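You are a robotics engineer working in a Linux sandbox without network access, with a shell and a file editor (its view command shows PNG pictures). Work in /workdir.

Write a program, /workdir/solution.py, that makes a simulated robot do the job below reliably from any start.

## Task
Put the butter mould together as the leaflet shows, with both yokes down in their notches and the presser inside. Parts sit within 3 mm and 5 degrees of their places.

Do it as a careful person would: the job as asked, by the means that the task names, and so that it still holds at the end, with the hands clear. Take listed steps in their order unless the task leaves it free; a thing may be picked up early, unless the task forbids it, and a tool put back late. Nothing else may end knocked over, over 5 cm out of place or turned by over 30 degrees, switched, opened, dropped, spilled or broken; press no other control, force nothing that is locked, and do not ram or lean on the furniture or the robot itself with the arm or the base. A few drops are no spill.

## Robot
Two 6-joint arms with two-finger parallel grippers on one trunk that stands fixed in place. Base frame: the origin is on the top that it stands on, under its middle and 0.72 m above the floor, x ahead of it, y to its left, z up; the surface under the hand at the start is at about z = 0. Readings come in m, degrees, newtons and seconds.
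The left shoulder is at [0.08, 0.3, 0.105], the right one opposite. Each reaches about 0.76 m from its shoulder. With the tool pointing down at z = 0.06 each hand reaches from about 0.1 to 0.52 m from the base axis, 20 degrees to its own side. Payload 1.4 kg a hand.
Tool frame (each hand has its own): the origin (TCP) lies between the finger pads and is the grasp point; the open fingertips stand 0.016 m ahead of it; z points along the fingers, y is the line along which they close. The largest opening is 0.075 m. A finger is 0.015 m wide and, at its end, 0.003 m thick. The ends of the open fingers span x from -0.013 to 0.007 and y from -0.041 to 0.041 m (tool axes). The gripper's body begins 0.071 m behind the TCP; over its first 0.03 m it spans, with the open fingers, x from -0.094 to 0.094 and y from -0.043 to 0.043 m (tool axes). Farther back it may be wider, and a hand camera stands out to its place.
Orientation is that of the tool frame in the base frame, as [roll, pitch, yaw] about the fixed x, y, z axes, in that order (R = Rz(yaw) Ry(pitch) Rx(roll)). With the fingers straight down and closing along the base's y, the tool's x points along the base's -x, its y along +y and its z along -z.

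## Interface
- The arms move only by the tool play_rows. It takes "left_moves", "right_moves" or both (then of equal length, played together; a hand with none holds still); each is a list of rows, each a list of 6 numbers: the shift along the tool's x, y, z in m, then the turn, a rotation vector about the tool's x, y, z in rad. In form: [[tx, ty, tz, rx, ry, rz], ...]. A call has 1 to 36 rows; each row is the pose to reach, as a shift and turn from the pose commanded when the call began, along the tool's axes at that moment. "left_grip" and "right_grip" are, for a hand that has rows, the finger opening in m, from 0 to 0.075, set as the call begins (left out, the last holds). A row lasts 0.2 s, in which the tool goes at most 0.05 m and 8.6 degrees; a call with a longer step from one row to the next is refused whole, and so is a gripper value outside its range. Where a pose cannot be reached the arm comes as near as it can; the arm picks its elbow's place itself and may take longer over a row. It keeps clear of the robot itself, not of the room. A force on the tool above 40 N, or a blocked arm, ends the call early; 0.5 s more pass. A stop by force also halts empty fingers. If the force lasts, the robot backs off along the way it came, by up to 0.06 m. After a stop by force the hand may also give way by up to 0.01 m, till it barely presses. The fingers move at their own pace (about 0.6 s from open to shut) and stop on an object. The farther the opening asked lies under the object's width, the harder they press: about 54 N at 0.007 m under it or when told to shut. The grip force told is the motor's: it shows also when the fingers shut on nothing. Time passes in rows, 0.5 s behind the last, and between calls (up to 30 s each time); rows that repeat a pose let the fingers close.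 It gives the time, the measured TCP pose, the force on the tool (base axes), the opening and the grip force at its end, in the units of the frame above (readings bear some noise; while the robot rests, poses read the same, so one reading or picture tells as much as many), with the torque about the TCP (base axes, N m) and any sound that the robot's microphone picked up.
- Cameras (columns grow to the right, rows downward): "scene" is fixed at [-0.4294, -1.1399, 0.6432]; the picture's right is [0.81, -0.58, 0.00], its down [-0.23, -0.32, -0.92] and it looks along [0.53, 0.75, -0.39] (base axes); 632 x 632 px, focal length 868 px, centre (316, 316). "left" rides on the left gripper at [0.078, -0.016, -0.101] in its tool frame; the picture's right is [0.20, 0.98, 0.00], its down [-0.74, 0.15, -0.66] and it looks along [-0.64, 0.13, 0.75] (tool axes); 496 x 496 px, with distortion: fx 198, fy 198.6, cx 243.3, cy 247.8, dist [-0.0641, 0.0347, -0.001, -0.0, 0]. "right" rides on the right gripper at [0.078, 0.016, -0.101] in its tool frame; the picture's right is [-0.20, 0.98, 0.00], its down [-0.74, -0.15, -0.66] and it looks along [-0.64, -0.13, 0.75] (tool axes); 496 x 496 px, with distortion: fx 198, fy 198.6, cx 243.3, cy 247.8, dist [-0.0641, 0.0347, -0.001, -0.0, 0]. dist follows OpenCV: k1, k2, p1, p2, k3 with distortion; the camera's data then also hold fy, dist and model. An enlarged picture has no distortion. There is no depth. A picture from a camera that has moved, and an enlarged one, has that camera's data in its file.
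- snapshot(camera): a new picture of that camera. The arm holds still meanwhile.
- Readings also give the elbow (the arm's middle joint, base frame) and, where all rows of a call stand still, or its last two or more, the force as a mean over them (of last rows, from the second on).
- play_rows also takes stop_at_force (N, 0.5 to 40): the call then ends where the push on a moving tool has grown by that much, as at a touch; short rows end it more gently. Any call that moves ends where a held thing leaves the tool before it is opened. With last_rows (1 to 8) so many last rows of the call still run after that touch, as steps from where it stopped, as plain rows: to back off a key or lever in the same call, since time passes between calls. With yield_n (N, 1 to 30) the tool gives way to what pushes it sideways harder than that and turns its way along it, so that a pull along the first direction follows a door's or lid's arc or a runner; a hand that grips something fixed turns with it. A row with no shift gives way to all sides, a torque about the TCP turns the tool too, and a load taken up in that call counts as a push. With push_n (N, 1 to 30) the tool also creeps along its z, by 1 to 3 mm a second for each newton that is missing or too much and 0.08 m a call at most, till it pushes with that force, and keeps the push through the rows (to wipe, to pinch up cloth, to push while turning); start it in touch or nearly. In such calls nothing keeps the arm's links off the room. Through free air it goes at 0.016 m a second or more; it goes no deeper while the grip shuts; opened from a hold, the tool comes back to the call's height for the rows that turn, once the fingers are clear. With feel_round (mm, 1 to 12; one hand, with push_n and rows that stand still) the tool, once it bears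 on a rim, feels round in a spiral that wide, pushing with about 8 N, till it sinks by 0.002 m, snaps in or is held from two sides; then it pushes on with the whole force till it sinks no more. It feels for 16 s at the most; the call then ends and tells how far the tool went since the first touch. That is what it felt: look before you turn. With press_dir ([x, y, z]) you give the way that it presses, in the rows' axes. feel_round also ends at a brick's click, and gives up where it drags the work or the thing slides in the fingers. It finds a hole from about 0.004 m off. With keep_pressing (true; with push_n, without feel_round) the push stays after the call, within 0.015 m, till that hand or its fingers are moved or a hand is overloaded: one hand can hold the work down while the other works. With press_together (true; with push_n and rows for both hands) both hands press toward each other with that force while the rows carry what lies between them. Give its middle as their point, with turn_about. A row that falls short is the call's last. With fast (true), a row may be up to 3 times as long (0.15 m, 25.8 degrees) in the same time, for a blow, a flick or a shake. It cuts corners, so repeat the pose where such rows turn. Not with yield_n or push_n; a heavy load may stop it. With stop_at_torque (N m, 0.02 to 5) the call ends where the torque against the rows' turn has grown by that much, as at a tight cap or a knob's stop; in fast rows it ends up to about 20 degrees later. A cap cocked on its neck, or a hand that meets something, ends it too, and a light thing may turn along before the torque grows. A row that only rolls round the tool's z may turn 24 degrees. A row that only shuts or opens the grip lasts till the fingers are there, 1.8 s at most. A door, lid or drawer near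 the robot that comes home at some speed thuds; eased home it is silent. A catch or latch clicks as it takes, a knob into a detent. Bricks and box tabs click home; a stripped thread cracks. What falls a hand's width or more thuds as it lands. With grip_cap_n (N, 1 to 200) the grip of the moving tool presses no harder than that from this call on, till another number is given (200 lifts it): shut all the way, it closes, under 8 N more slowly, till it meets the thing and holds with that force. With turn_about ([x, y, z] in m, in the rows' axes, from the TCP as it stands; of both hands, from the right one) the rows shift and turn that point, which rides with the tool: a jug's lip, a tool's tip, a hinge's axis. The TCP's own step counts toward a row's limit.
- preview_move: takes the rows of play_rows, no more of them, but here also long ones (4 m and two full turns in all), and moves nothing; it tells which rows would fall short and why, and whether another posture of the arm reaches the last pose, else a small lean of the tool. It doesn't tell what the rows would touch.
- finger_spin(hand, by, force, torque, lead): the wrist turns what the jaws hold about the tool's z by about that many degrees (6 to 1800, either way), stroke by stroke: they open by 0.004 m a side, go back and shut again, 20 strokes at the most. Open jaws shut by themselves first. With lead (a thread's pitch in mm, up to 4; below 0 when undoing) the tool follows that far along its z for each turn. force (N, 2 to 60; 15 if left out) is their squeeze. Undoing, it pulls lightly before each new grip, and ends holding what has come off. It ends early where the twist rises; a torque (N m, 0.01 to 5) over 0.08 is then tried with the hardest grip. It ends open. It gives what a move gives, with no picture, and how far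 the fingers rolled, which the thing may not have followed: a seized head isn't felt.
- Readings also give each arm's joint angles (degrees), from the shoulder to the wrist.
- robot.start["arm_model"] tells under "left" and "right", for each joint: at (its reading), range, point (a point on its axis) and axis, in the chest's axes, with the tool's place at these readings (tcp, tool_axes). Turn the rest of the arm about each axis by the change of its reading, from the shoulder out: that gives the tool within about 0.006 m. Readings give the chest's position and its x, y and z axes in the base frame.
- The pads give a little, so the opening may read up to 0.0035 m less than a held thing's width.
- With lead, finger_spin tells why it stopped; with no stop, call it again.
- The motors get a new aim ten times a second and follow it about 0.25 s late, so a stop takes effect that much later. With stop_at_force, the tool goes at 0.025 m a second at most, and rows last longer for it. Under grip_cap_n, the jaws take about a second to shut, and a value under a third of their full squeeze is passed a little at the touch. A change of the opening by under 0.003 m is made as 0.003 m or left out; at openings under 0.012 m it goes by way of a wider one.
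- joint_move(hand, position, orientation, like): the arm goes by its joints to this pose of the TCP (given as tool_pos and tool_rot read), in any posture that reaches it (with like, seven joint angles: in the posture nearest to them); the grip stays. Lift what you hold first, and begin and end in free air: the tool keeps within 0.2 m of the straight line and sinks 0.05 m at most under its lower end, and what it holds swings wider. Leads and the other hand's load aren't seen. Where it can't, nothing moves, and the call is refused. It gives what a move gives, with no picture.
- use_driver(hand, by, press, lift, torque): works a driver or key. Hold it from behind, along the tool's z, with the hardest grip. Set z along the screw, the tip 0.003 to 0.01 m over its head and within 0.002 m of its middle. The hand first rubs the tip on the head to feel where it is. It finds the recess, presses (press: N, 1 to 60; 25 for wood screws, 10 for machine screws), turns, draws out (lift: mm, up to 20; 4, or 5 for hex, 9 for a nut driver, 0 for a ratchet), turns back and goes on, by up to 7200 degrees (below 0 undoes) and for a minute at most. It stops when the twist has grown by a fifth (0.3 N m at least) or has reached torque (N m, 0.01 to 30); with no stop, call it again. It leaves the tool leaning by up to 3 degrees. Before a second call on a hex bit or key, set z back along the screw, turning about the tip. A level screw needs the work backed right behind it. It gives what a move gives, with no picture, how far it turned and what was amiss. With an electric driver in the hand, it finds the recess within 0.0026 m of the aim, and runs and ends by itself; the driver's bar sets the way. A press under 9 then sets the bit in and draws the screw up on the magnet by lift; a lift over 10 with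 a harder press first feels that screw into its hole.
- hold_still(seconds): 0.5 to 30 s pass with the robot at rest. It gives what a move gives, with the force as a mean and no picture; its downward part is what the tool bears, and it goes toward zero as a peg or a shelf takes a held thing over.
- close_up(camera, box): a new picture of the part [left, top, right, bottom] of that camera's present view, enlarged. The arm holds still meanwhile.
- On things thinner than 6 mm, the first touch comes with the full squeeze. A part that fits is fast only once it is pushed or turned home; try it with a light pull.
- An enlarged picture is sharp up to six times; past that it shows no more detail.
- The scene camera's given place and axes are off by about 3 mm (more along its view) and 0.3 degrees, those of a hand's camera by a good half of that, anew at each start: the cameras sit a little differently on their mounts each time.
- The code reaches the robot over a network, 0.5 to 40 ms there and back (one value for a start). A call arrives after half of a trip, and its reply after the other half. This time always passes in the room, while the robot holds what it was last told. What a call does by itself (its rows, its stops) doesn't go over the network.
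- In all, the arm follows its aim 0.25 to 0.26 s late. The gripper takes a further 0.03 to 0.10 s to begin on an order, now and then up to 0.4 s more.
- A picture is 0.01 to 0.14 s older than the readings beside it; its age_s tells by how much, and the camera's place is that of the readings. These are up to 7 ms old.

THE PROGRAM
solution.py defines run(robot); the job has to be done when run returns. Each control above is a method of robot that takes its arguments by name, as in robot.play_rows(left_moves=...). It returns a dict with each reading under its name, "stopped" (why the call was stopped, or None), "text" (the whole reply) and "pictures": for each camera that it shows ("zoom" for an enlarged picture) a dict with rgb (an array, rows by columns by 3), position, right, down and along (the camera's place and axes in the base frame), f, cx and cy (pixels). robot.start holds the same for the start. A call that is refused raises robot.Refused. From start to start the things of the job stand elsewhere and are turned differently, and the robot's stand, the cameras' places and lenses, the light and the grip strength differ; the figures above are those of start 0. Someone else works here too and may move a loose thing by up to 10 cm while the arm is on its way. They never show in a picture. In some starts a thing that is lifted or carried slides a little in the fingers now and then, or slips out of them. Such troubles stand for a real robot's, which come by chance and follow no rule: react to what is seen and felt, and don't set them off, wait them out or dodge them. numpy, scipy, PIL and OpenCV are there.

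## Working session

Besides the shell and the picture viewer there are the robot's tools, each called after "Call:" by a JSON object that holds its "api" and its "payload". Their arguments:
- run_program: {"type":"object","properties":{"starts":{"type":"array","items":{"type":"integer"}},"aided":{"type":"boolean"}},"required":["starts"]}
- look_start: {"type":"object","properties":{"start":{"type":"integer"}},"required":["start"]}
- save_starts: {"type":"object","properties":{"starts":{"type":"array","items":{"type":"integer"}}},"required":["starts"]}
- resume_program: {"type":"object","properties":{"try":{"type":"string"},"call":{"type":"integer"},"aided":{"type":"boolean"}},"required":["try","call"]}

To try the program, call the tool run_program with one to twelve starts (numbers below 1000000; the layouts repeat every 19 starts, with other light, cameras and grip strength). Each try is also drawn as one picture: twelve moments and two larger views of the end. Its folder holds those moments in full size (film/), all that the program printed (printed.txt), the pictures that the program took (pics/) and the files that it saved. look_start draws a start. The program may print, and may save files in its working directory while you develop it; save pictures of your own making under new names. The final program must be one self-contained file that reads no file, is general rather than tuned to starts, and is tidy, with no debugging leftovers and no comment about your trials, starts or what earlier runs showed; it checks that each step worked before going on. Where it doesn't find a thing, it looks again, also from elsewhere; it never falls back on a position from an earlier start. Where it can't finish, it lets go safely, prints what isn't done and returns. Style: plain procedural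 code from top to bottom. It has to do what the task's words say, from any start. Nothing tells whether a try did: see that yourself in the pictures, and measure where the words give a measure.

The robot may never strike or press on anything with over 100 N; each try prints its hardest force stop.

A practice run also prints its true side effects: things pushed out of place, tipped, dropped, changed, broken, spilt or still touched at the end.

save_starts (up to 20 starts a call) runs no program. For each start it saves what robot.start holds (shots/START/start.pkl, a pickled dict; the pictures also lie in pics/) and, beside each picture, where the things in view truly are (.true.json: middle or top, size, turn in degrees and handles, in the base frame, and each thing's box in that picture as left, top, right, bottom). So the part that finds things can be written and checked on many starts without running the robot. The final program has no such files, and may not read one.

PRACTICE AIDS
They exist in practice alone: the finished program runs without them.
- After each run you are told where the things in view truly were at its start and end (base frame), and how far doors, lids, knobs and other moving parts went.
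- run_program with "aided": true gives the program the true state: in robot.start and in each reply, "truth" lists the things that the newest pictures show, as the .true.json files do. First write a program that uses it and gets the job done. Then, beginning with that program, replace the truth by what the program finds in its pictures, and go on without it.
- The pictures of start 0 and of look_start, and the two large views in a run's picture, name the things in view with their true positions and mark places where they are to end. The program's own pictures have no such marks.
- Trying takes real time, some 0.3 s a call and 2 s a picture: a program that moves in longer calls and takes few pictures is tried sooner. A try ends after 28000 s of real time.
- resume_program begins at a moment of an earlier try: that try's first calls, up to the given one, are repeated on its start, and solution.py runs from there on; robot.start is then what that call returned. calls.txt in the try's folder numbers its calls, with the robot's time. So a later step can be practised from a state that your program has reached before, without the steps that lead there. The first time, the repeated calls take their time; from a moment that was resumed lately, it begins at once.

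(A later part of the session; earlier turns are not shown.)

```bash
cd /workdir; cat src/a_geom.py; grep -n "^def " src/b_vision.py src/c_motion.py src/d_plan.py src/e_job.py src/f_steps.py
```

```text
"""Put the butter mould together: two sides, two ends, two yokes, the presser.

The parts are known shapes. Their edges are matched to the pictures, which
tells both where they are and how far the arms are from what they read. Each
part is then led into its place along a path on which the fit guides it.

Lengths are in metres and angles in radians, except that at() and the tables
of shapes and paths are in millimetres, and turn() and these tables in degrees.
"""
import copy
import itertools

import cv2
import numpy as np
from numpy.linalg import inv, norm
from scipy.ndimage import distance_transform_edt, gaussian_filter1d, maximum_filter1d
from scipy.spatial.transform import Rotation

MM = 1e-3
DEG = np.pi / 180
HANDS = ("left", "right")
BOTH = (1, -1)


class Setback(Exception):
    """A step did not work. The job goes on from how things then stand."""


# ---------------------------------------------------------------- geometry

def at(x=0, y=0, z=0):
    pose = np.eye(4)
    pose[:3, 3] = x * MM, y * MM, z * MM
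    return pose


def spin(axis, angle):
    """Poses turned about axis 0, 1 or 2, one for each angle."""
    angle = np.asarray(angle, float)
    pose = np.tile(np.eye(4), angle.shape + (1, 1))
    a, b = (axis + 1) % 3, (axis + 2) % 3
    pose[..., a, a] = pose[..., b, b] = np.cos(angle)
    pose[..., b, a] = np.sin(angle)
    pose[..., a, b] = -np.sin(angle)
    return pose


def turn(x=0, y=0, z=0):
    return spin(2, z * DEG) @ spin(1, y * DEG) @ spin(0, x * DEG)


def pose_of(twist):
    """Poses for shifts and rotation vectors."""
    pose = np.tile(np.eye(4), twist.shape[:-1] + (1, 1))
    pose[..., :3, :3] = Rotation.from_rotvec(twist[..., 3:]).as_matrix()
    pose[..., :3, 3] = twist[..., :3]
    return pose


def levelled(pose, z):
    """A pose stood upright at this height."""
    return at(*pose[:2, 3] / MM, z / MM) @ spin(2, np.arctan2(pose[1, 0], pose[0, 0]))


def twist_of(pose):
    return np.concatenate([pose[..., :3, 3], Rotation.from_matrix(pose[..., :3, :3]).as_rotvec()], -1)


def moved(pose, points):
    return points @ np.swapaxes(pose[..., :3, :3], -1, -2) + pose[..., None, :3, 3]


def corners(box):
    return np.array(list(itertools.product(*box)))


def lattice(box, step):
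    """Points on the faces of a box, no farther apart than step."""
    axes = [np.linspace(lo, hi, int(np.ceil((hi - lo) / step)) + 1) for lo, hi in box]
    points = corners(axes)
    return points[np.isclose(points[:, :, None], np.asarray(box)).any((1, 2))]


# -------------------------------------------------------------- kinematics

JOINT_LOW = np.array([-115, -45, 20, -87, -75, -117]) * DEG
JOINT_HIGH = np.array([115, 105, 155, 87, 75, 117]) * DEG


def arm_frames(arm, q):
    """Frames of the upper arm, the forearm, the wrist and the tool at joint angles q."""
    shoulder = arm["foot"] @ spin(2, q[..., 0]) @ at(20) @ spin(1, q[..., 1])
    forearm = shoulder @ at(z=264) @ spin(1, q[..., 2])
    wrist = forearm @ at(-60, 0, 245) @ spin(1, q[..., 3]) @ at(z=74)
    return shoulder, forearm, wrist, wrist @ spin(0, q[..., 4]) @ spin(2, q[..., 5]) @ at(44, 0, 166)


def tool_at(arm, q):
    return arm_frames(arm, q)[3]


def joints_for(arm, tool):
    """Joint angles for tool poses, elbow up; NaN where a pose is out of reach."""
    wrist = inv(arm["foot"]) @ tool @ at(-44, 0, -166)
    x, y, z = (wrist[..., i, 3] for i in range(3))
    heading = np.arctan2(y, x)
    axes = spin(2, -heading) @ wrist
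    pitch = np.arctan2(axes[..., 0, 2], axes[..., 2, 2]) % (2 * np.pi)
    out = np.hypot(x, y) - 0.020 - 0.074 * np.sin(pitch)
    up = z - 0.074 * np.cos(pitch)
    upper, fore = 0.264, np.hypot(0.245, 0.060)
    cosine = (out ** 2 + up ** 2 - upper ** 2 - fore ** 2) / (2 * upper * fore)
    bend = np.arccos(np.where(np.abs(cosine) < 1.03, cosine.clip(-1, 1), np.nan))
    shoulder = np.arctan2(out, up) - np.arctan2(fore * np.sin(bend), upper + fore * np.cos(bend))
    elbow = bend + np.arctan2(0.060, 0.245)
    return np.stack([heading, shoulder, elbow, pitch - shoulder - elbow,
                     -np.arcsin(np.clip(axes[..., 1, 2], -1, 1)),
                     np.arctan2(axes[..., 1, 0], axes[..., 1, 1])], -1)


def jacobian(arm, q, point=np.eye(4)):
    """Twist of a frame fixed to the tool, in its own axes, for each joint's turn."""
    here = inv(tool_at(arm, q) @ point)
    return twist_of(here @ tool_at(arm, q + 1e-5 * np.eye(6)) @ point).T / 1e-5


# ------------------------------------------------------------------ shapes
# A part's frame has its origin in the middle of its underside, x along its
# length and z up. A tone is the log brightness of a face that looks up, that
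# of an upright face, and the log ratio of red to blue, all against the bench.

def span(middle, width):
    return [middle - width / 2, middle + width / 2]


def block(length, width, height):
    return [span(0, length), span(0, width), [0, height]]


def within(boxes, points):
    return ((points[..., None, :] > boxes[..., 0]) & (points[..., None, :] < boxes[..., 1])).all(-1).any(-1)


def face_samples(boxes, bounds):
    """Points scattered over the outside of some boxes, and the normal at each."""
    rng = np.random.default_rng(0)
    points = rng.uniform(bounds[:, 0] - MM, bounds[:, 1] + MM, (30000, 3))
    normals = rng.choice(np.r_[np.eye(3), -np.eye(3)], len(points))
    on_face = within(boxes, points - MM * normals) & ~within(boxes, points + MM * normals)
    return np.float32([points[on_face][:400], normals[on_face][:400]])


def make_shape(tone, solid, cut=(), rounds=()):
    """Boxes and edge samples of solid less cut, and of round lengths on the z axis, each as radius, bottom and top."""
    solid, cut = (np.reshape(b, (-1, 3, 2)) * MM for b in (solid, cut))
    grid = [np.unique(np.concatenate([solid, cut])[:, axis]) for axis in range(3)]
    cells = np.stack(np.meshgrid(*[(g[1:] + g[:-1]) / 2 for g in grid], indexing="ij"), -1)
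    full = within(solid, cells) & ~within(cut, cells)

    boxes, covered = [], ~full
    for low in np.argwhere(full):
        if not covered[tuple(low)]:
            high = low + 1
            for axis, step in enumerate(np.eye(3, dtype=int)):
                while high[axis] < full.shape[axis] and full[tuple(map(slice, low, high + step))].all():
                    high += step
            covered[tuple(map(slice, low, high))] = True
            boxes.append([[g[a], g[b]] for g, a, b in zip(grid, low, high)])

    points, along, outward, edge = [], [], [], []
    for a in range(3):
        b, c = (a + 1) % 3, (a + 2) % 3
        padded = np.pad(full, 1).transpose(a, b, c)
        for j, k in np.ndindex(len(grid[b]), len(grid[c])):
            start = 0
            for around, stretch in itertools.groupby(map(tuple, padded[:, j:j + 2, k:k + 2].reshape(-1, 4))):
                stop = start + len(list(stretch))
                if sum(around) % 2:
                    first, last = grid[a][start - 1], grid[a][stop - 1]
                    count = max(min(7, int((last - first) / MM)), int((last - first) / (4 * MM)))
                    away = np.array([0, *(np.array(around) @ [[1, 1], [1, -1], [-1, 1], [-1, -1]])])
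                    edge += [len(edge)] * count
                    for place in np.linspace(first, last, count + 2)[1:-1]:
                        points.append(np.roll([place, grid[b][j], grid[c][k]], a))
                        along.append(np.eye(3)[a])
                        outward.append(np.roll(away, a))
                start = stop

    # The outline of something round is sampled on its axis, with the radius to either side.
    radii, hull = [0] * len(points), list(solid)
    for radius, *ends in np.multiply(rounds, MM):
        hull.append([span(0, 2 * radius), span(0, 2 * radius), ends])
        boxes += [[span(0, 2 * radius * np.cos(a)), span(0, 2 * radius * np.sin(a)), ends]
                  for a in np.arange(11, 90, 22.5) * DEG]
        for way in BOTH:
            edge += [len(edge)] * 7
            points += [[0, 0, z] for z in np.linspace(*ends, 13)[3:-3]]
            along += [[0, 0, 1]] * 7
            outward += [[0, 0, 0]] * 7
            radii += [way * 1.01 * radius] * 7
    boxes = np.array(boxes)
    bounds = np.stack([boxes[..., 0].min(0), boxes[..., 1].max(0)], -1)
    return {"tone": tone, "boxes": boxes, "points": np.array(points), "along": np.array(along), "radii": np.c_[radii],
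            "outward": np.array(outward, float), "edge": np.array(edge), "hull": np.array(hull),
            "bounds": bounds, "middle": at(*bounds.mean(1) / MM), "faces": face_samples(boxes, bounds),
            "skin": np.vstack([lattice(box, 16 * MM) for box in hull])}


SHAPES = {
    "base": make_shape((0.41, -0.10, 0.56), [block(204, 108, 22)],
                       [[span(0, 184.8), span(36 * s, 12.8), [12, 22]] for s in BOTH]
                       + [[span(60 * s, 10.8), span(0, 72), [12, 22]] for s in BOTH]),
    "side": make_shape((0.39, -0.08, 0.60), [block(184, 12, 75)],
                       [[span(60 * s, 11), [-6, -2], [0, 75]] for s in BOTH]
                       + [[span(78 * s, 15), span(0, 12), [67, 75]] for s in BOTH]),
    "end": make_shape((0.04, -0.39, 0.94), [block(66.8, 10, 75)]),
    "yoke": make_shape((-0.28, -0.75, 0.62), [block(109, 14, 38)], [block(85, 14, 22)]),
    "presser": make_shape((0.25, -0.09, 0.68), [block(108, 58, 14)], rounds=[(9, 14, 74), (14, 76, 92)]),
    "side rack": make_shape((-0.36, -0.85, 0.64), [block(212, 86, 18)],
                            [[span(0, 185), span(28 * s, 13), [8, 18]] for s in BOTH]),
    "end rack": make_shape((-0.36, -0.85, 0.66), [block(95, 80, 18)],
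                           [[span(0, 68), span(26 * s, 11), [8, 18]] for s in BOTH]),
    "leaflet": make_shape((0.75, 0.75, 0.10), [[span(0, 420), [0, 305], [0, 2]]]),
}
THINGS = ("base", "side rack", "end rack", "leaflet", "presser",
          "side 1", "side 2", "end 1", "end 2", "yoke 1", "yoke 2")
FIXED = ("side rack", "end rack", "leaflet")
IN_RACK = {"side rack": {"side 1": at(0, 28, 8), "side 2": at(0, -28, 8)},
           "end rack": {"end 1": at(0, 26, 8), "end 2": at(0, -26, 8)}}
LEAFLET_LEAN = turn(x=60, z=-90)
KNOB = np.array([span(0, 14), span(0, 14), [78, 94]]) * MM
HOLLOW = np.array([block(112, 62, 85)]) * MM
WORKSPACE = np.array([[[0, 620], [-740, 740], [-10, 200]]]) * MM

# The places of the parts in the base's frame, in the leaflet's order. The
# sides' housings look inward.
SEATS = {
    "side": [turn(z=a) @ at(0, 36, 12) for a in (0, 180)],
    "end": [turn(z=a) @ at(0, 60, 12) for a in (90, 270)],
    "yoke": [turn(z=a) @ at(0, 78, 57) for a in (90, 270)],
    "presser": [at(z=22)],
}
# Turns that leave a part looking the same.
SAME = {"side": [turn()], "end": [turn(), turn(z=180)], "yoke": [turn(), turn(z=180)],
        "presser": [turn(), turn(z=180)]}
# Turns about its middle that leave a part's outline much the same.
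ALIKE = {"side": [turn(z=180), turn(x=180), turn(y=180)], "end": [turn(y=90)], "yoke": [turn(x=180)], "presser": []}


def kind_of(name):
    return name.rstrip(" 12")


def shape_of(name):
    return SHAPES[kind_of(name)]


def bottom_of(name, pose):
    """The height of a thing's lowest point."""
    return moved(pose, shape_of(name)["skin"])[..., 2].min(-1)


def laid(kind, rotation, point=(0, 0, 0)):
    """The pose of a part that rests on the bench turned like this, with this point of it over the origin."""
    x, y, _ = rotation[:3, :3] @ point
    return at(-x, -y, -bottom_of(kind, rotation) / MM) @ rotation


# How a part may stand or lie on the bench, by how many new grasps it takes to get it upright.
FLAT, ON_END = [turn(x=90), turn(x=-90)], [turn(y=90), turn(y=-90)]
ON_KNOB = [turn(x=102), turn(x=-102), turn(y=118.5), turn(y=-118.5)]
LYING = {"side": [FLAT], "end": [FLAT + ON_END], "yoke": [ON_END, [*FLAT, turn(x=180)]], "presser": [ON_KNOB]}
STANCES = {kind: [[laid(kind, rotation) for rotation in level] for level in [[turn()], *LYING[kind]]] for kind in LYING}


def squared(name, pose):
    """The nearest pose in which a part rests squarely on the bench."""
    stance = max(sum(STANCES[kind_of(name)], []), key=lambda stance: stance[2, :3] @ pose[2, :3])
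    return levelled(pose @ inv(stance), 0) @ stance


def look_alikes(name, pose):
    middle = shape_of(name)["middle"]
    return [pose @ middle @ rotation @ inv(middle) for rotation in ALIKE[kind_of(name)]]


# One finger in the tool's frame, from its inner face outward.
FINGER = np.array([[x, y, z] for x, thick, z in [(7, 4, 17), (-9, 4, 17), (20, 17, -55), (22, 17, -72),
                                                 (-44, 12, -42), (-70, 17, -68)]
                   for y in (0, thick)]) * MM

# The arm as balls (x, y, z, radius) in the frames that arm_frames() gives.
FINGER_BALLS = np.array([[x, radius, z, radius] for z, back, front, radius in
                         [(14, -7, 5, 2), (4, -13, 6, 2.6), (-6, -18, 7, 3.3), (-18, -25, 9, 4.2),
                          (-30, -32, 10, 5), (-44, -40, 12, 6), (-58, -53, 14, 7)]
                         for x in np.linspace(back, front, int((front - back) / 14) + 2)]) * MM
LINK_BALLS = [np.array(balls) * MM for balls in (
    [[0, 0, z, 45] for z in (120, 155, 190, 225, 264)],
    [[-40, 0, 0, 50]] + [[-60, 0, z, 40] for z in (35, 70, 105, 140, 175, 210, 245)],
    [[0, 0, -35, 42], [0, 0, 0, 40], [-35, 0, 0, 40], [-65, 0, 0, 40]],
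    [[x, y, -78, 14] for x in np.linspace(-82, 6, 5) for y in np.linspace(-43, 43, 5)]
    + [[-44, 0, z, 34] for z in (-105, -135)]
    + [[0, 0, -128, 16], [25, 0, -124, 16], [52, 0, -120, 18], [85, 0, -110, 30]])]
TRUNK = at(z=110) @ turn(y=-20)
TRUNK_BALLS = np.array([[0, 0, 0.05, 0.06], *([*moved(TRUNK, [[0, 0, z]])[0], 0.03] for z in np.arange(0, 0.55, 0.02))])


def fingers(opening):
    return [(FINGER + [0, opening / 2, 0]) * [1, s, 1] for s in BOTH]


def arm_balls(arm, q, opening):
    """Middles, at joint angles q, and radii of the balls that cover the arm."""
    both = [(FINGER_BALLS + [0, opening / 2, 0, 0]) * [1, s, 1, 1] for s in BOTH]
    links = LINK_BALLS[:3] + [np.vstack(LINK_BALLS[3:] + both)]
    middles = [moved(frame, balls[:, :3]) for frame, balls in zip(arm_frames(arm, q), links)]
    return np.concatenate(middles, -2), np.vstack(links)[:, 3]
src/b_vision.py:13:def spread(x, y, z, about_x, about_y, about_z, frame=np.eye(4)):
src/b_vision.py:21:def lying_spread(pose, shift, yaw):
src/b_vision.py:28:def held_spread(name, pose, shift):
src/b_vision.py:37:def new_belief(arms):
src/b_vision.py:50:def widen(belief, key, cov):
src/b_vision.py:54:def fade(belief, key, kept, cov):
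src/b_vision.py:61:def put(belief, name, pose, cov, on=None):
src/b_vision.py:67:def corrected(belief, change):
src/b_vision.py:76:def standing(belief):
src/b_vision.py:82:def true_tool(belief, arm, q):
src/b_vision.py:86:def motor_joints(belief, arm, tool):
src/b_vision.py:93:def camera_pose(picture):
src/b_vision.py:100:def as_tones(logs):
src/b_vision.py:104:def make_view(belief, camera, picture, arms):
src/b_vision.py:134:def from_world(belief, view):
src/b_vision.py:142:def project(view, points):
src/b_vision.py:146:def pixel_rays(view, pixels):
src/b_vision.py:150:def paint(mask, view, points):
src/b_vision.py:155:def lookup(layer, pixels):
src/b_vision.py:162:def in_camera(belief, view):
src/b_vision.py:172:def cast(poses, up, rays):
src/b_vision.py:199:def edge_points(pose, shape):
src/b_vision.py:206:def visible_edges(belief, view, names):
src/b_vision.py:236:def edge_geometry(view, pose, shape, index):
src/b_vision.py:246:def linearise(belief, view, edges):
src/b_vision.py:269:def profiles(view, edges, pixels, normals, reach):
src/b_vision.py:285:def ridges(gradient):
src/b_vision.py:289:def rough_change(belief, view, edges, rows, unknowns, rng):
src/b_vision.py:320:def nearest_ridges(view, edges, pixels, normals, reach):
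src/b_vision.py:331:def share_found(found, axes):
src/b_vision.py:337:def match(prior, view, names, rng, guess=0):
src/b_vision.py:380:def group_of(belief, name):
src/b_vision.py:385:def tally(seen, names):
src/b_vision.py:391:def loosened(belief, names):
src/b_vision.py:400:def slips(name, pose):
src/b_vision.py:410:def best_slip(belief, view, name, seen, rng, guess):
src/b_vision.py:424:def best_match(state, view, names):
src/b_vision.py:444:def update(state, view):
src/b_vision.py:487:def outline_pairs(group, rest, face, margin):
src/b_vision.py:505:def explained(belief, view, but=()):
src/b_vision.py:515:def likely_poses(belief, view, group, rest):
src/b_vision.py:546:def tone_share(belief, view, name, box):
src/b_vision.py:557:def fringe_share(belief, view, names):
src/b_vision.py:564:def search_upright(state, view, name):
src/b_vision.py:585:def forget(belief, name):
src/b_vision.py:591:def relief_cells(points):
src/b_vision.py:595:def relief(belief):
src/b_vision.py:606:def rested(shape, poses, heights):
src/b_vision.py:614:def misfit(tones, expected):
src/b_vision.py:621:def add_backdrop(belief, view):
src/b_vision.py:644:def cover(shape, poses, view, count=400):
src/b_vision.py:657:def tumbled_poses(shape, view, heights, near, rng):
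src/b_vision.py:685:def surfaced(belief, name):
src/b_vision.py:694:def matched_at(belief, view, name, pose, rng):
src/b_vision.py:713:def search_tumbled(state, view, name):
src/c_motion.py:11:def tool_reading(reply, hand):
src/c_motion.py:15:def take_readings(arm, reply):
src/c_motion.py:20:def new_arm(start, hand):
src/c_motion.py:30:def anchor(state, arm):
src/c_motion.py:39:def stepped(arm, path, pace):
src/c_motion.py:50:def is_holding(arm):
src/c_motion.py:55:def held_pose(state, arm):
src/c_motion.py:60:def play(state, arm, aims, opening=None):
src/c_motion.py:87:def leading(arm, path):
src/c_motion.py:93:def glide(state, arm, path, pace, opening=None):
src/c_motion.py:104:def settle(state, arm, tool, point, tolerance):
src/c_motion.py:129:def set_fingers(state, arm, opening):
src/c_motion.py:133:def relax(state, arm):
src/c_motion.py:138:def pressing(arm, q, point):
src/c_motion.py:143:def frame_around(state, camera, spot):
src/c_motion.py:156:def look(state, camera, spot=None):
src/d_plan.py:11:def note_bench(state, view):
src/d_plan.py:27:def obstacles(state, arm, but):
src/d_plan.py:39:def distances(state, boxes, points):
src/d_plan.py:53:def clearance(state, arm, q, opening, load=None, but=()):
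src/d_plan.py:64:def load_points(state, arm):
src/d_plan.py:71:def lifted(arm, q):
src/d_plan.py:81:def lowest(state, arm, q):
src/d_plan.py:87:def route(state, arm, goal, opening):
src/d_plan.py:143:def jaws(kind, hold):
src/d_plan.py:147:def grasps(kind):
src/d_plan.py:172:def slant_costs(stance, holds, limit=75):
src/d_plan.py:180:def reach_cost(state, arm, tools):
src/d_plan.py:188:def path_cost(state, arm, tools, openings, but=()):
src/d_plan.py:197:def approach(kind, poses):
src/d_plan.py:205:def descent(name, pose, holds):
src/d_plan.py:213:def taking_cost(state, arm, name, pose, holds):
src/d_plan.py:254:def way_of(kind, mirror, every_row=False):
src/d_plan.py:265:def seated(state, kind):
src/d_plan.py:269:def free_seats(state, kind):
src/d_plan.py:275:def fitting_costs(state, arm, name, holds, limit):
src/d_plan.py:288:def resting_spots(state, arm, name, stance):
src/d_plan.py:297:def spot_for(state, name, spots, down, up):
src/d_plan.py:320:def best_spot(state, arm, name, holds, costs, onward):
src/d_plan.py:342:def onward_costs(state, name):
src/d_plan.py:351:def choose_grasp(state, names):
src/d_plan.py:381:def choose_push(state, name):
src/e_job.py:10:def raised_joints(arm, outward):
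src/e_job.py:15:def travel(state, arm, goal, opening=None):
src/e_job.py:22:def swing(state, arm, outward):
src/e_job.py:32:def parking(lens, arm):
src/e_job.py:44:def park(state, but=None):
src/e_job.py:50:def go_to(state, arm, tool, opening=None):
src/e_job.py:56:def visit(state, camera, outward):
src/e_job.py:63:def survey(state):
src/e_job.py:83:def overlook(state, spot):
src/e_job.py:96:def seek(state, name):
src/f_steps.py:5:def slide(state, arm, tools, pace=0.15):
src/f_steps.py:11:def rise(state, arm, height):
src/f_steps.py:16:def withdraw(state, arm):
src/f_steps.py:24:def expect(state, arm, names):
src/f_steps.py:40:def check_lie(state, view, name):
src/f_steps.py:59:def pick(state, arm, name, hold):
src/f_steps.py:95:def take_as_seated(state, name, seat):
src/f_steps.py:101:def let_go(state, arm, seat=None):
src/f_steps.py:122:def stand_down(state, arm, onward):
src/f_steps.py:142:def nudge(state, name):
src/f_steps.py:160:def seat_error(pose, seat):
src/f_steps.py:167:def lead_along(state, arm, poses, forces):
src/f_steps.py:176:def look_at_fit(state, arm):
src/f_steps.py:186:def leans(state, seat):
src/f_steps.py:193:def find_housings(state, arm, seat):
src/f_steps.py:210:def press_home(state, arm, floor):
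src/f_steps.py:227:def held_firmly(state, arm):
src/f_steps.py:232:def fit(state, arm, seat, same, mirror):
src/f_steps.py:270:def deliver(state, arm):
src/f_steps.py:290:def missing(state):
src/f_steps.py:295:def check_seated(state, name):
src/f_steps.py:304:def inspect(state):
src/f_steps.py:314:def go_on(state):
src/f_steps.py:347:def new_state(robot):
src/f_steps.py:357:def work(state):
src/f_steps.py:374:def put_away(state, arm):
src/f_steps.py:386:def give_up(state):
src/f_steps.py:398:def run(robot):
```

```bash
cd /workdir; sed -n 1,100p src/b_vision.py; echo ......; sed -n 330,735p src/b_vision.py
```

```text
# ------------------------------------------------------------------ belief
# The belief holds the poses of the things, for each camera the offsets of its
# arm's joints and a further slack of its pose, and one covariance over all of
# these. A thing that is on a hand or on the base has its pose in that frame.

CAMERAS = HANDS + ("scene",)
SLOT = {key: np.arange(6) + 6 * i for i, key in enumerate(
    [(camera, part) for camera in CAMERAS for part in ("offset", "slack")] + list(THINGS))}


def spread(x, y, z, about_x, about_y, about_z, frame=np.eye(4)):
    """Covariance of a twist with these deviations along and about the axes of a frame."""
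    deviations = np.array([x * MM, y * MM, z * MM, about_x * DEG, about_y * DEG, about_z * DEG])
    axes = np.kron(np.eye(2), frame[:3, :3])
    axes[:3, 3:] = np.cross(frame[:3, 3], frame[:3, :3].T).T
    return axes @ np.diag(deviations ** 2) @ axes.T


def lying_spread(pose, shift, yaw):
    """Covariance, in its own axes, of a thing that may shift and turn on the bench."""
    level = np.eye(4)
    level[:3, :3] = pose[:3, :3].T
    return spread(shift, shift, 0.02 * shift, 0.02 * yaw, 0.02 * yaw, yaw, level)


def held_spread(name, pose, shift):
    """Covariance, in its own axes, of a part that may slide in the fingers. The presser may also roll between them."""
    roll = shift if name == "presser" else 0.05
    return spread(shift, 0.05, shift, 0.5 * roll, 1.3 * shift, roll, inv(pose))


SLACK = spread(2, 2, 2, 0.35, 0.35, 0.35)


def new_belief(arms):
    belief = {"pose": {}, "on": {}, "cov": np.eye(6 * len(SLOT)) * 1e-10,
              "offset": {camera: np.zeros(6) for camera in CAMERAS},
              "slack": {camera: np.zeros(6) for camera in CAMERAS}}
    for hand, arm in arms.items():
        to_joints = inv(jacobian(arm, arm["q"]))
        widen(belief, (hand, "offset"),
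              to_joints @ spread(9, 9, 7, 3, 3, 3) @ to_joints.T + np.eye(6) * (0.3 * DEG) ** 2)
        widen(belief, (hand, "slack"), SLACK)
    widen(belief, ("scene", "slack"), spread(3, 3, 5, 0.3, 0.3, 0.3))
    return belief


def widen(belief, key, cov):
    belief["cov"][np.ix_(SLOT[key], SLOT[key])] += cov


def fade(belief, key, kept, cov):
    """Keep only this share of what is known of an unknown; the rest has this covariance."""
    belief["cov"][SLOT[key]] *= kept
    belief["cov"][:, SLOT[key]] *= kept
    widen(belief, key, (1 - kept ** 2) * cov)


def put(belief, name, pose, cov, on=None):
    belief["pose"][name] = pose
    belief["on"][name] = on
    fade(belief, name, 0, cov)


def corrected(belief, change):
    belief = copy.deepcopy(belief)
    for camera, part in itertools.product(CAMERAS, ("offset", "slack")):
        belief[part][camera] += change[SLOT[camera, part]]
    for name, pose in belief["pose"].items():
        belief["pose"][name] = pose @ pose_of(change[SLOT[name]])
    return belief


def standing(belief):
    """The poses in the robot's frame of the things that no hand holds."""
    return {name: belief["pose"]["base"] @ pose if belief["on"][name] else pose
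            for name, pose in belief["pose"].items() if belief["on"][name] not in HANDS}


def true_tool(belief, arm, q):
    return tool_at(arm, q + belief["offset"][arm["hand"]]) @ pose_of(belief["slack"][arm["hand"]])


def motor_joints(belief, arm, tool):
    """What the joints have to read for the tool to be truly at these poses."""
    return joints_for(arm, tool @ inv(pose_of(belief["slack"][arm["hand"]]))) - belief["offset"][arm["hand"]]


# ---------------------------------------------------------------- pictures

def camera_pose(picture):
    pose = np.eye(4)
    pose[:3, :3] = Rotation.from_matrix(np.transpose([picture[k] for k in ("right", "down", "along")])).as_matrix()
    pose[:3, 3] = picture["position"]
    return pose


def as_tones(logs):
......

def share_found(found, axes):
    """The share of a thing's edges that were found; less if those of one direction are mostly missing."""
    by_axis = [found[axes == axis].mean() + 0.3 for axis in range(3) if (axes == axis).sum() >= 20]
    return min([found.sum() / max(len(found), 1)] + by_axis)


def match(prior, view, names, rng, guess=0):
    """The belief after matching these things to the view, and for each: edges in view, and the share found.

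    The search begins with the offsets of the camera's arm changed by guess.
    """
    nothing = copy.deepcopy(prior), {name: (0, 0.0) for name in names}
    unknowns = np.r_[SLOT[view["camera"], "offset"], SLOT[view["camera"], "slack"]]
    change = np.zeros(6 * len(SLOT))
    change[unknowns[:6]] = guess
    edges = visible_edges(corrected(prior, change), view, names)
    if len(edges["name"]) < 10:
        return nothing
    rows = np.flatnonzero([prior["on"][name] not in HANDS for name in edges["name"]])
    change += rough_change(corrected(prior, change), view, edges, rows, unknowns, rng)
    edges = visible_edges(corrected(prior, change), view, names)
    for name in sorted(names):
        rows = np.flatnonzero([name in (other, prior["on"][other]) for other in edges["name"]])
        on = prior["on"][name]
        unknowns = np.r_[SLOT[name], SLOT[on, "slack"]] if on in HANDS and on != view["camera"] else SLOT[name]
        change += rough_change(corrected(prior, change), view, edges, rows, unknowns, rng)

    stiffness = inv(prior["cov"])
    for step, reach in enumerate((4, 3, 3, 2, 2, 2, 2)):
        belief = corrected(prior, change)
        if step in (0, 3):
            edges = visible_edges(belief, view, names)
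            if len(edges["name"]) < 10:
                return nothing
        pixels, normals, slope = linearise(belief, view, edges)
        offset, clear = nearest_ridges(view, edges, pixels, normals, reach)
        # The samples of one edge share most of their error. The bevels of a part
        # close to the lens, and the leaflet's print, pass for their edges.
        blur = np.where(edges["own"], 2, 1) * np.where(edges["name"] == "leaflet", 2.2, 1)
        weight = clear / (1 + (3.5 * offset / reach) ** 2) / (0.4 + 0.1 * edges["fellows"]) / blur ** 4
        total = stiffness + slope.T @ (slope * weight[:, None])
        change += np.linalg.solve(total, slope.T @ (weight * offset) - stiffness @ change)
    belief = corrected(prior, change)
    belief["cov"] = (inv(total) + inv(total).T) / 2
    found = (np.abs(offset) < np.where(edges["own"], 1.7, 1)) & (clear > 0.5)
    each = {name: edges["name"] == name for name in names}
    return belief, {name: (rows.sum(), share_found(found[rows], edges["axis"][rows])) for name, rows in each.items()}


def group_of(belief, name):
    """The things that go together under this name, with their poses in its frame."""
    return {name: np.eye(4), **{other: pose for other, pose in belief["pose"].items() if belief["on"][other] == name}}


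def tally(seen, names):
    """How many edge samples of these things are in view, and the share of them found."""
    count = sum(seen[name][0] for name in names)
    return count, sum(seen[name][0] * seen[name][1] for name in names) / max(count, 1)


def loosened(belief, names):
    """The belief with room for these things to have been pushed."""
    belief = copy.deepcopy(belief)
    for name in names:
        lean = 4 if kind_of(name) in ("side", "end") else 0
        widen(belief, name, lying_spread(belief["pose"][name], 10, 6) + spread(0, 0, 0, lean, 0, 0))
    return belief


def slips(name, pose):
    """The poses of a part that has slid down in the fingers or turned about their pads, with spread and handicap."""
    for depth in (0, 9, 18, 27):
        slid = pose @ at(z=-depth)
        yield slid, held_spread(name, slid, 5), 0.03 + 0.002 * depth
    for angle in range(-32, 33, 8):
        turned = at(z=10) @ turn(y=angle) @ at(z=-10) @ pose
        yield turned, spread(0.7, 0, 0.7, 0, 4, 0, inv(turned) @ at(z=10)), 0.002 * abs(angle)


def best_slip(belief, view, name, seen, rng, guess):
    """The belief with the slip of a part in the fingers that suits a view clearly better than none, if there is one."""
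    best, best_worth = None, max(seen[1] + 0.18, 0.55)
    for pose, cov, handicap in slips(name, belief["pose"][name]):
        trial = copy.deepcopy(belief)
        trial["pose"][name] = pose
        widen(trial, name, cov)
        count, share = match(trial, view, [name], rng, guess)[1][name]
        worth = share * min(count / seen[0], 1) ** 0.5 - handicap
        if count >= 25 and worth > best_worth:
            best, best_worth = trial, worth
    return best


def best_match(state, view, names):
    """The best of several matches. The camera of an arm whose errors are not yet known gets more of them."""
    prior, camera, rng = state["belief"], view["camera"], state["rng"]
    slot = SLOT[camera, "offset"]
    attempts, enough = (3, 0.7) if camera in state["trusted"] else (12, 0.85)
    best, best_share, guess = None, -1, 0
    for attempt in range(attempts):
        belief, seen = match(prior, view, names, rng, guess)
        count, share = tally(seen, set(names) - {"leaflet"})
        if share > best_share:
            best, best_share = (belief, seen), share
        if best_share > enough or count == 0:
            break
        if attempt % 2:
            guess = 0.7 * rng.multivariate_normal(np.zeros(6), prior["cov"][np.ix_(slot, slot)])
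        else:
            guess = best[0]["offset"][camera] - prior["offset"][camera]
    return best


def update(state, view):
    """Take a view into the belief, and note in it which things it confirms and which it contradicts."""
    prior, camera = state["belief"], view["camera"]
    names = [name for name in prior["pose"] if name != "leaflet" or not state["surveyed"]]

    def share(seen, name):
        return tally(seen, group_of(prior, name))[1]

    def below(limit, count):
        return [name for name in names if tally(seen, group_of(prior, name))[0] >= count and share(seen, name) < limit]

    belief, seen = best_match(state, view, names)
    count, overall = tally(seen, set(names) - {"leaflet"})
    if count > 200 and overall > 0.8:
        state["trusted"].add(camera)
    if camera not in state["trusted"]:
        view.update(seen=seen, confirms=set(), denies=set())
        return
    guess = belief["offset"][camera] - prior["offset"][camera]
    for name in below(0.7, 35):
        slipped = prior["on"][name] in HANDS and best_slip(prior, view, name, seen[name], state["rng"], guess)
        if slipped:
            prior = slipped
            belief, seen = match(prior, view, names, state["rng"], guess)
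    doubtful = [name for name in below(0.7, 35) if name not in FIXED and prior["on"][name] is None]
    if doubtful:
        again = match(loosened(prior, doubtful), view, names, state["rng"], guess)[1]
        pushed = [name for name in doubtful
                  if again[name][0] >= 25 and share(again, name) > max(share(seen, name) + 0.15, 0.7)]
        if pushed:
            prior = loosened(prior, pushed)
            belief, seen = match(prior, view, names, state["rng"], guess)
    astray = {member for name in below(0.5, 20) for member in group_of(prior, name)}
    if astray:
        belief, again = match(prior, view, [name for name in names if name not in astray], state["rng"], guess)
        seen.update(again)
    state["belief"] = belief
    view.update(seen=seen, confirms={name for name in names if name not in astray and seen[name][0] >= 25},
                denies={name for name in astray if seen[name][0] >= 40})


# ------------------------------------------------------------------ search

def outline_pairs(group, rest, face, margin):
    """Points just inside and just outside the faces of a resting group that look this way, and their tones."""
    inner, outer, tones = [], [], []
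    for member, pose in group.items():
        shape, pose = shape_of(member), rest @ pose
        points, outward = moved(pose, shape["points"]), shape["outward"] @ pose[:3, :3].T
        rim = outward @ face > 0.5
        rim &= points @ face > (points[rim] @ face).max() - 3 * MM
        for along in shape["along"].T:
            index = np.flatnonzero(rim & (along > 0))
            index = index[np.linspace(0, len(index) - 1, min(len(index), 14)).astype(int)]
            flat = (outward[index] - face) * margin
            inner += list(points[index] - flat)
            outer += list(points[index] + flat)
            tones += [shape["tone"][::2]] * len(index)
    return np.array(inner), np.array(outer), np.array(tones)


def explained(belief, view, but=()):
    """The pixels that known things cover."""
    mask = np.zeros(view["open"].shape, np.uint8)
    for name, pose in in_camera(belief, view)[0].items():
        if name not in but:
            for box in shape_of(name)["boxes"]:
                paint(mask, view, moved(pose, corners(box)))
    return mask > 0


def likely_poses(belief, view, group, rest):
    """The poses on the bench at which the view best shows the outline of a resting group of things."""
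    world = from_world(belief, view)
    free = view["open"] & ~explained(belief, view, group)
    layers = np.dstack([cv2.GaussianBlur(view["tones"], (0, 0), 0.8), free]).astype(np.float32)
    if "leaflet" in group:
        inner, outer, tones = outline_pairs(group, rest, rest[:3, 2], 9 * MM)
        spots, yaws = corners([np.arange(0.36, 0.7, 0.01), np.arange(-0.7, 0.7, 0.01), [0]]), np.arange(-36, 37, 3)
    else:
        inner, outer, tones = outline_pairs(group, rest, np.eye(3)[2], 3.5 * MM)
        spots, yaws = corners([np.arange(0.04, 0.66, 0.005), np.arange(-0.8, 0.8, 0.005), [0]]), np.arange(-88, 89, 4)
        middle = lookup(layers, project(view, moved(world, spots + [0, 0, inner[:, 2].min()])))
        spots = spots[(middle[:, 1] > 0.25) & (middle[:, 2] > 0)][:30000]
    if len(spots) == 0:
        return []
    origins = moved(world, spots).astype(np.float32)[:, None]
    score = np.zeros((len(yaws), len(spots)))
    for i, yaw in enumerate(yaws):
        axes = (world @ turn(z=yaw))[:3, :3].T
        a, b = (cv2.remap(layers, project(view, origins + points @ axes).astype(np.float32), None, cv2.INTER_NEAREST)
                for points in (inner, outer))
        suits = (np.abs(a[..., 0] - tones[:, 0]) < 0.55) & (np.abs(a[..., 1] - tones[:, 1]) < 0.35) & (a[..., 2] > 0)
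        score[i] = (suits * ((a - b)[..., :2].max(2) / 0.2).clip(0, 1)).mean(1)
    poses = []
    while len(poses) < 4 and score.max() > 0.3:
        i, j = np.unravel_index(score.argmax(), score.shape)
        poses.append(at(*spots[j] / MM) @ turn(z=yaws[i]) @ rest)
        score[np.ix_(np.abs((yaws - yaws[i] + 90) % 180 - 90) < 20, norm(spots - spots[j], axis=1) < 0.018)] = 0
    return poses


def tone_share(belief, view, name, box):
    """The share of what should show of a thing, within a box in its frame, that has about its tone in the view."""
    poses, up = in_camera(belief, view)
    rays = moved(poses[name], np.random.default_rng(0).uniform(*box.T, size=(400, 3)))
    reach, tone = cast(poses, up, rays)
    mine = np.isfinite(reach) & (cast({name: poses[name]}, up, rays)[0] <= reach)
    mine &= lookup(view["open"], project(view, rays))
    error = np.abs(lookup(view["tones"], project(view, rays[mine])) - tone[mine])
    return (error < [0.6, 0.35]).all(1).sum() / max(mine.sum(), 40)


def fringe_share(belief, view, names):
    """The share of the pixels right around these things that show wood which is not accounted for."""
    near, known = (cv2.dilate(explained(belief, view, but).astype(np.uint8), np.ones((size, size))) > 0
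                   for but, size in ((set(THINGS) - set(names), 13), ((), 5)))
    return (near & ~known & view["open"] & (view["tones"][..., 1] > 0.35)).sum() / max((near & ~known).sum(), 1)


def search_upright(state, view, name):
    """Seek an upright thing all over a view, and take it into the belief if it is there."""
    best, best_share = None, 0.55 if name == "leaflet" else 0.68
    rest = LEAFLET_LEAN if name == "leaflet" else levelled(state["belief"]["pose"].get(name, np.eye(4)), 0)
    group = {**group_of(state["belief"], name), **IN_RACK.get(name, {})}
    for pose in likely_poses(state["belief"], view, group, at(*-rest[:3, 3] / MM) @ rest):
        trial = copy.deepcopy(state["belief"])
        for member, local in group.items():
            if trial["on"].get(member) != "base":
                put(trial, member, pose @ local, lying_spread(pose @ local, 10, 3))
        trial, seen = match(trial, view, list(group), state["rng"])
        count, share = tally(seen, group)
        expected = sum(len(shape_of(member)["points"]) for member in group)
        if (share > best_share and count > 0.2 * expected and fringe_share(trial, view, group) < 0.2
                and tone_share(trial, view, name, shape_of(name)["bounds"]) > 0.65):
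            best, best_share = trial, share
    if best:
        state["belief"] = best
    return best is not None


def forget(belief, name):
    for member in [*group_of(belief, name), *IN_RACK.get(name, {})]:
        belief["pose"].pop(member, None)
        belief["on"].pop(member, None)


def relief_cells(points):
    return (points[..., :2] + [0, 0.85]) / (2 * MM)


def relief(belief):
    """A map of how high the known things stand over the bench."""
    heights = np.zeros((850, 330), np.float32)
    for name, pose in standing(belief).items():
        for box in shape_of(name)["boxes"] if name != "leaflet" else ():
            points = moved(pose, corners(box))
            outline = cv2.convexHull(relief_cells(points).round().astype(np.int32))
            heights = np.maximum(heights, cv2.fillConvexPoly(heights * 0, outline, points[:, 2].max()))
    return cv2.erode(heights, np.ones((3, 3)))


def rested(shape, poses, heights):
    """Poses raised or lowered to touch what is under them. They may sink as deep as the slot of a rack."""
    points = moved(poses, shape["faces"][0, :200])
    sunk = (lookup(heights, relief_cells(points)) - points[..., 2]).max(1)
    poses[:, 2, 3] += np.maximum(np.clip(0, sunk - 11 * MM, sunk + MM), -moved(poses, shape["skin"])[..., 2].min(1))
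    return poses


def misfit(tones, expected):
    """How far tones are from the expected ones, less what a sheen explains: that makes wood brighter and paler."""
    error = tones - expected
    sheen = (error @ np.float32([0.2, -0.8])).clip(0, 0.18)
    return ((error[..., 0] - sheen) / 0.35) ** 2 + ((error[..., 1] + sheen) / 0.17) ** 2


def add_backdrop(belief, view):
    """Note for each pixel of a view how badly the known things explain it, and at what depth and spot they put it."""
    view["world"] = from_world(belief, view)
    camera = inv(view["world"])
    rays = pixel_rays(view, np.indices(view["open"].shape)[::-1].reshape(2, -1).T)
    depth, expected = cast(*in_camera(belief, view), rays)
    tones = view["tones"].reshape(-1, 2)
    bench = np.isinf(depth)
    expected[bench, 0] = tones[bench, 0]
    depth[bench] = -camera[2, 3] / (rays[bench] @ camera[2, :3]).clip(None, -0.01)
    spots = moved(camera, rays * depth[:, None])
    shown = view["open"].ravel() & (expected[:, 1] != SHAPES["leaflet"]["tone"][2]) & within(WORKSPACE, spots)
    # Between the sides the wood lies in shadow, and between the ends too it tells nothing.
    if belief["on"].get("side 1") == belief["on"].get("side 2") == "base":
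        hollow = within(HOLLOW, moved(inv(belief["pose"]["base"]), spots))
        expected[hollow] = np.c_[np.minimum(expected, tones)[hollow, 0], expected[hollow, 1] + 0.15]
        if belief["on"].get("end 1") == belief["on"].get("end 2") == "base":
            shown &= ~hollow
    layers = np.c_[tones, misfit(tones, expected).clip(0, 4), depth * shown]
    view["spots"] = spots.reshape(*view["open"].shape, 3)
    view["backdrop"] = np.float32(layers.reshape(*view["open"].shape, 4))


def cover(shape, poses, view, count=400):
    """How much better a part at each of these poses explains a view than its backdrop does."""
    top, upright, red = shape["tone"]
    points, normals = shape["faces"][:, :count]
    bright = upright + (top - upright) * (poses[:, 2, :3] @ normals.T).clip(0)
    poses = np.float32(view["world"] @ poses)
    points, normals = moved(poses, points), normals @ poses[:, :3, :3].swapaxes(1, 2)
    facing = (-(normals * points).sum(2) / norm(points, axis=2)).clip(0)
    seen = cv2.remap(view["backdrop"], np.float32(project(view, points)), None, cv2.INTER_NEAREST)
    gain = seen[..., 2] - misfit(seen[..., :2], np.dstack([bright, np.full_like(bright, red)])).clip(0, 6)
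    return (gain * facing * (points[..., 2] < seen[..., 3] + 5 * MM)).mean(1)


def tumbled_poses(shape, view, heights, near, rng):
    """The poses near a spot, lying or leaning anyhow, in which a part best covers what a view leaves unexplained."""
    top, upright, red = shape["tone"]
    _, _, unexplained, depth = view["backdrop"].transpose(2, 0, 1)
    likely = (unexplained - misfit(view["tones"], [(top + upright) / 2, red]) > 1.5) & (depth > 0)
    likely &= norm((view["spots"] - near)[..., :2], axis=2) < 0.3
    spots = view["spots"][cv2.erode(likely.astype(np.uint8), np.ones((3, 3))) > 0]
    if len(spots) < 60:
        return []
    count, children = 6000, 30
    askew = pose_of(np.c_[np.zeros((count, 3)), rng.normal(size=(count, 3)) * 14 * DEG])
    askew[:, :3, :3] @= rng.choice(Rotation.create_group("O").as_matrix(), count)
    poses = spin(2, rng.uniform(0, 2 * np.pi, count)) @ askew
    poses[:, :2, 3] = rng.choice(spots, count)[:, :2] + rng.normal(size=(count, 2)) * 12 * MM
    poses = rested(shape, poses @ inv(shape["middle"]), heights)
    poses = poses[np.argsort(-cover(shape, poses, view, 120))[:40]]
    for scatter in (14, 12, 10, 8, 6, 5, 4, 3, 2, 2):
        size = len(poses) * children, 6
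        steps = rng.normal(size=size) * (rng.random(size) < 0.6) * scatter * ([MM] * 3 + [DEG] * 3)
        steps[::children] = 0
        poses = np.repeat(poses, children, 0) @ shape["middle"] @ pose_of(steps) @ inv(shape["middle"])
        score = cover(shape, rested(shape, poses, heights), view)
        best = score.reshape(-1, children).argmax(1) + np.arange(0, len(poses), children)
        best = best[np.argsort(-score[best])[:len(best) * 7 // 8]]
        poses = poses[best]
    return list(poses[score[best] > 0.25][:5])


def surfaced(belief, name):
    """The belief with a part that it puts into the bench brought up, along the line on which it is least sure."""
    pose = belief["pose"][name]
    sunk = max(-bottom_of(name, pose), 0)
    slope = np.r_[pose[2, :3], np.cross(shape_of(name)["middle"][:3, 3], pose[2, :3])]
    gain = belief["cov"][:, SLOT[name]] @ slope
    return corrected(belief, gain * sunk / (gain[SLOT[name]] @ slope))


def matched_at(belief, view, name, pose, rng):
    """The belief with a part matched to a view from about this pose, the edges in view and the share of them found."""
    middle = shape_of(name)["middle"]
    for _ in range(2):
        trial = copy.deepcopy(belief)
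        put(trial, name, pose, spread(7, 7, 7, 7, 7, 7, middle))
        trial, seen = match(trial, view, [name], rng)
        trial = surfaced(trial, name)
        pose = trial["pose"][name]
    resting = squared(name, pose)
    if norm(twist_of(inv(resting @ middle) @ pose @ middle) / ([8 * MM] * 3 + [9 * DEG] * 3)) < 1:
        square = copy.deepcopy(belief)
        put(square, name, resting, lying_spread(resting, 8, 4))
        square, again = match(square, view, [name], rng)
        if again[name][1] > seen[name][1] - 0.06:
            return square, *again[name]
    return trial, *seen[name]


def search_tumbled(state, view, name):
    """Seek a part, however it lies, and take it into the belief if it is there.

    Where something only resembles it, that is noted as the place to look at next.
    """
    shape, rng = shape_of(name), state["rng"]
    belief = copy.deepcopy(state["belief"])
    forget(belief, name)
    add_backdrop(belief, view)
    poses = tumbled_poses(shape, view, relief(belief), state["near"][name], rng)
    best, best_worth = None, 0.17
    for pose in poses + [alike for pose in poses for alike in look_alikes(name, pose)]:
        trial, count, share = matched_at(belief, view, name, pose, rng)
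        shown, covered = count / len(shape["points"]), cover(shape, trial["pose"][name][None], view)[0]
        worth = shown * (share - 0.65) + 0.2 * covered
        if share > 0.8 and shown > 0.25 and covered > 0.3 and worth > best_worth:
            best, best_worth = trial, worth
    if best is None:
        if poses:
            state["hint"][name] = (poses[0] @ shape["middle"])[:3, 3]
        return False
    state["belief"] = best
    return True
```

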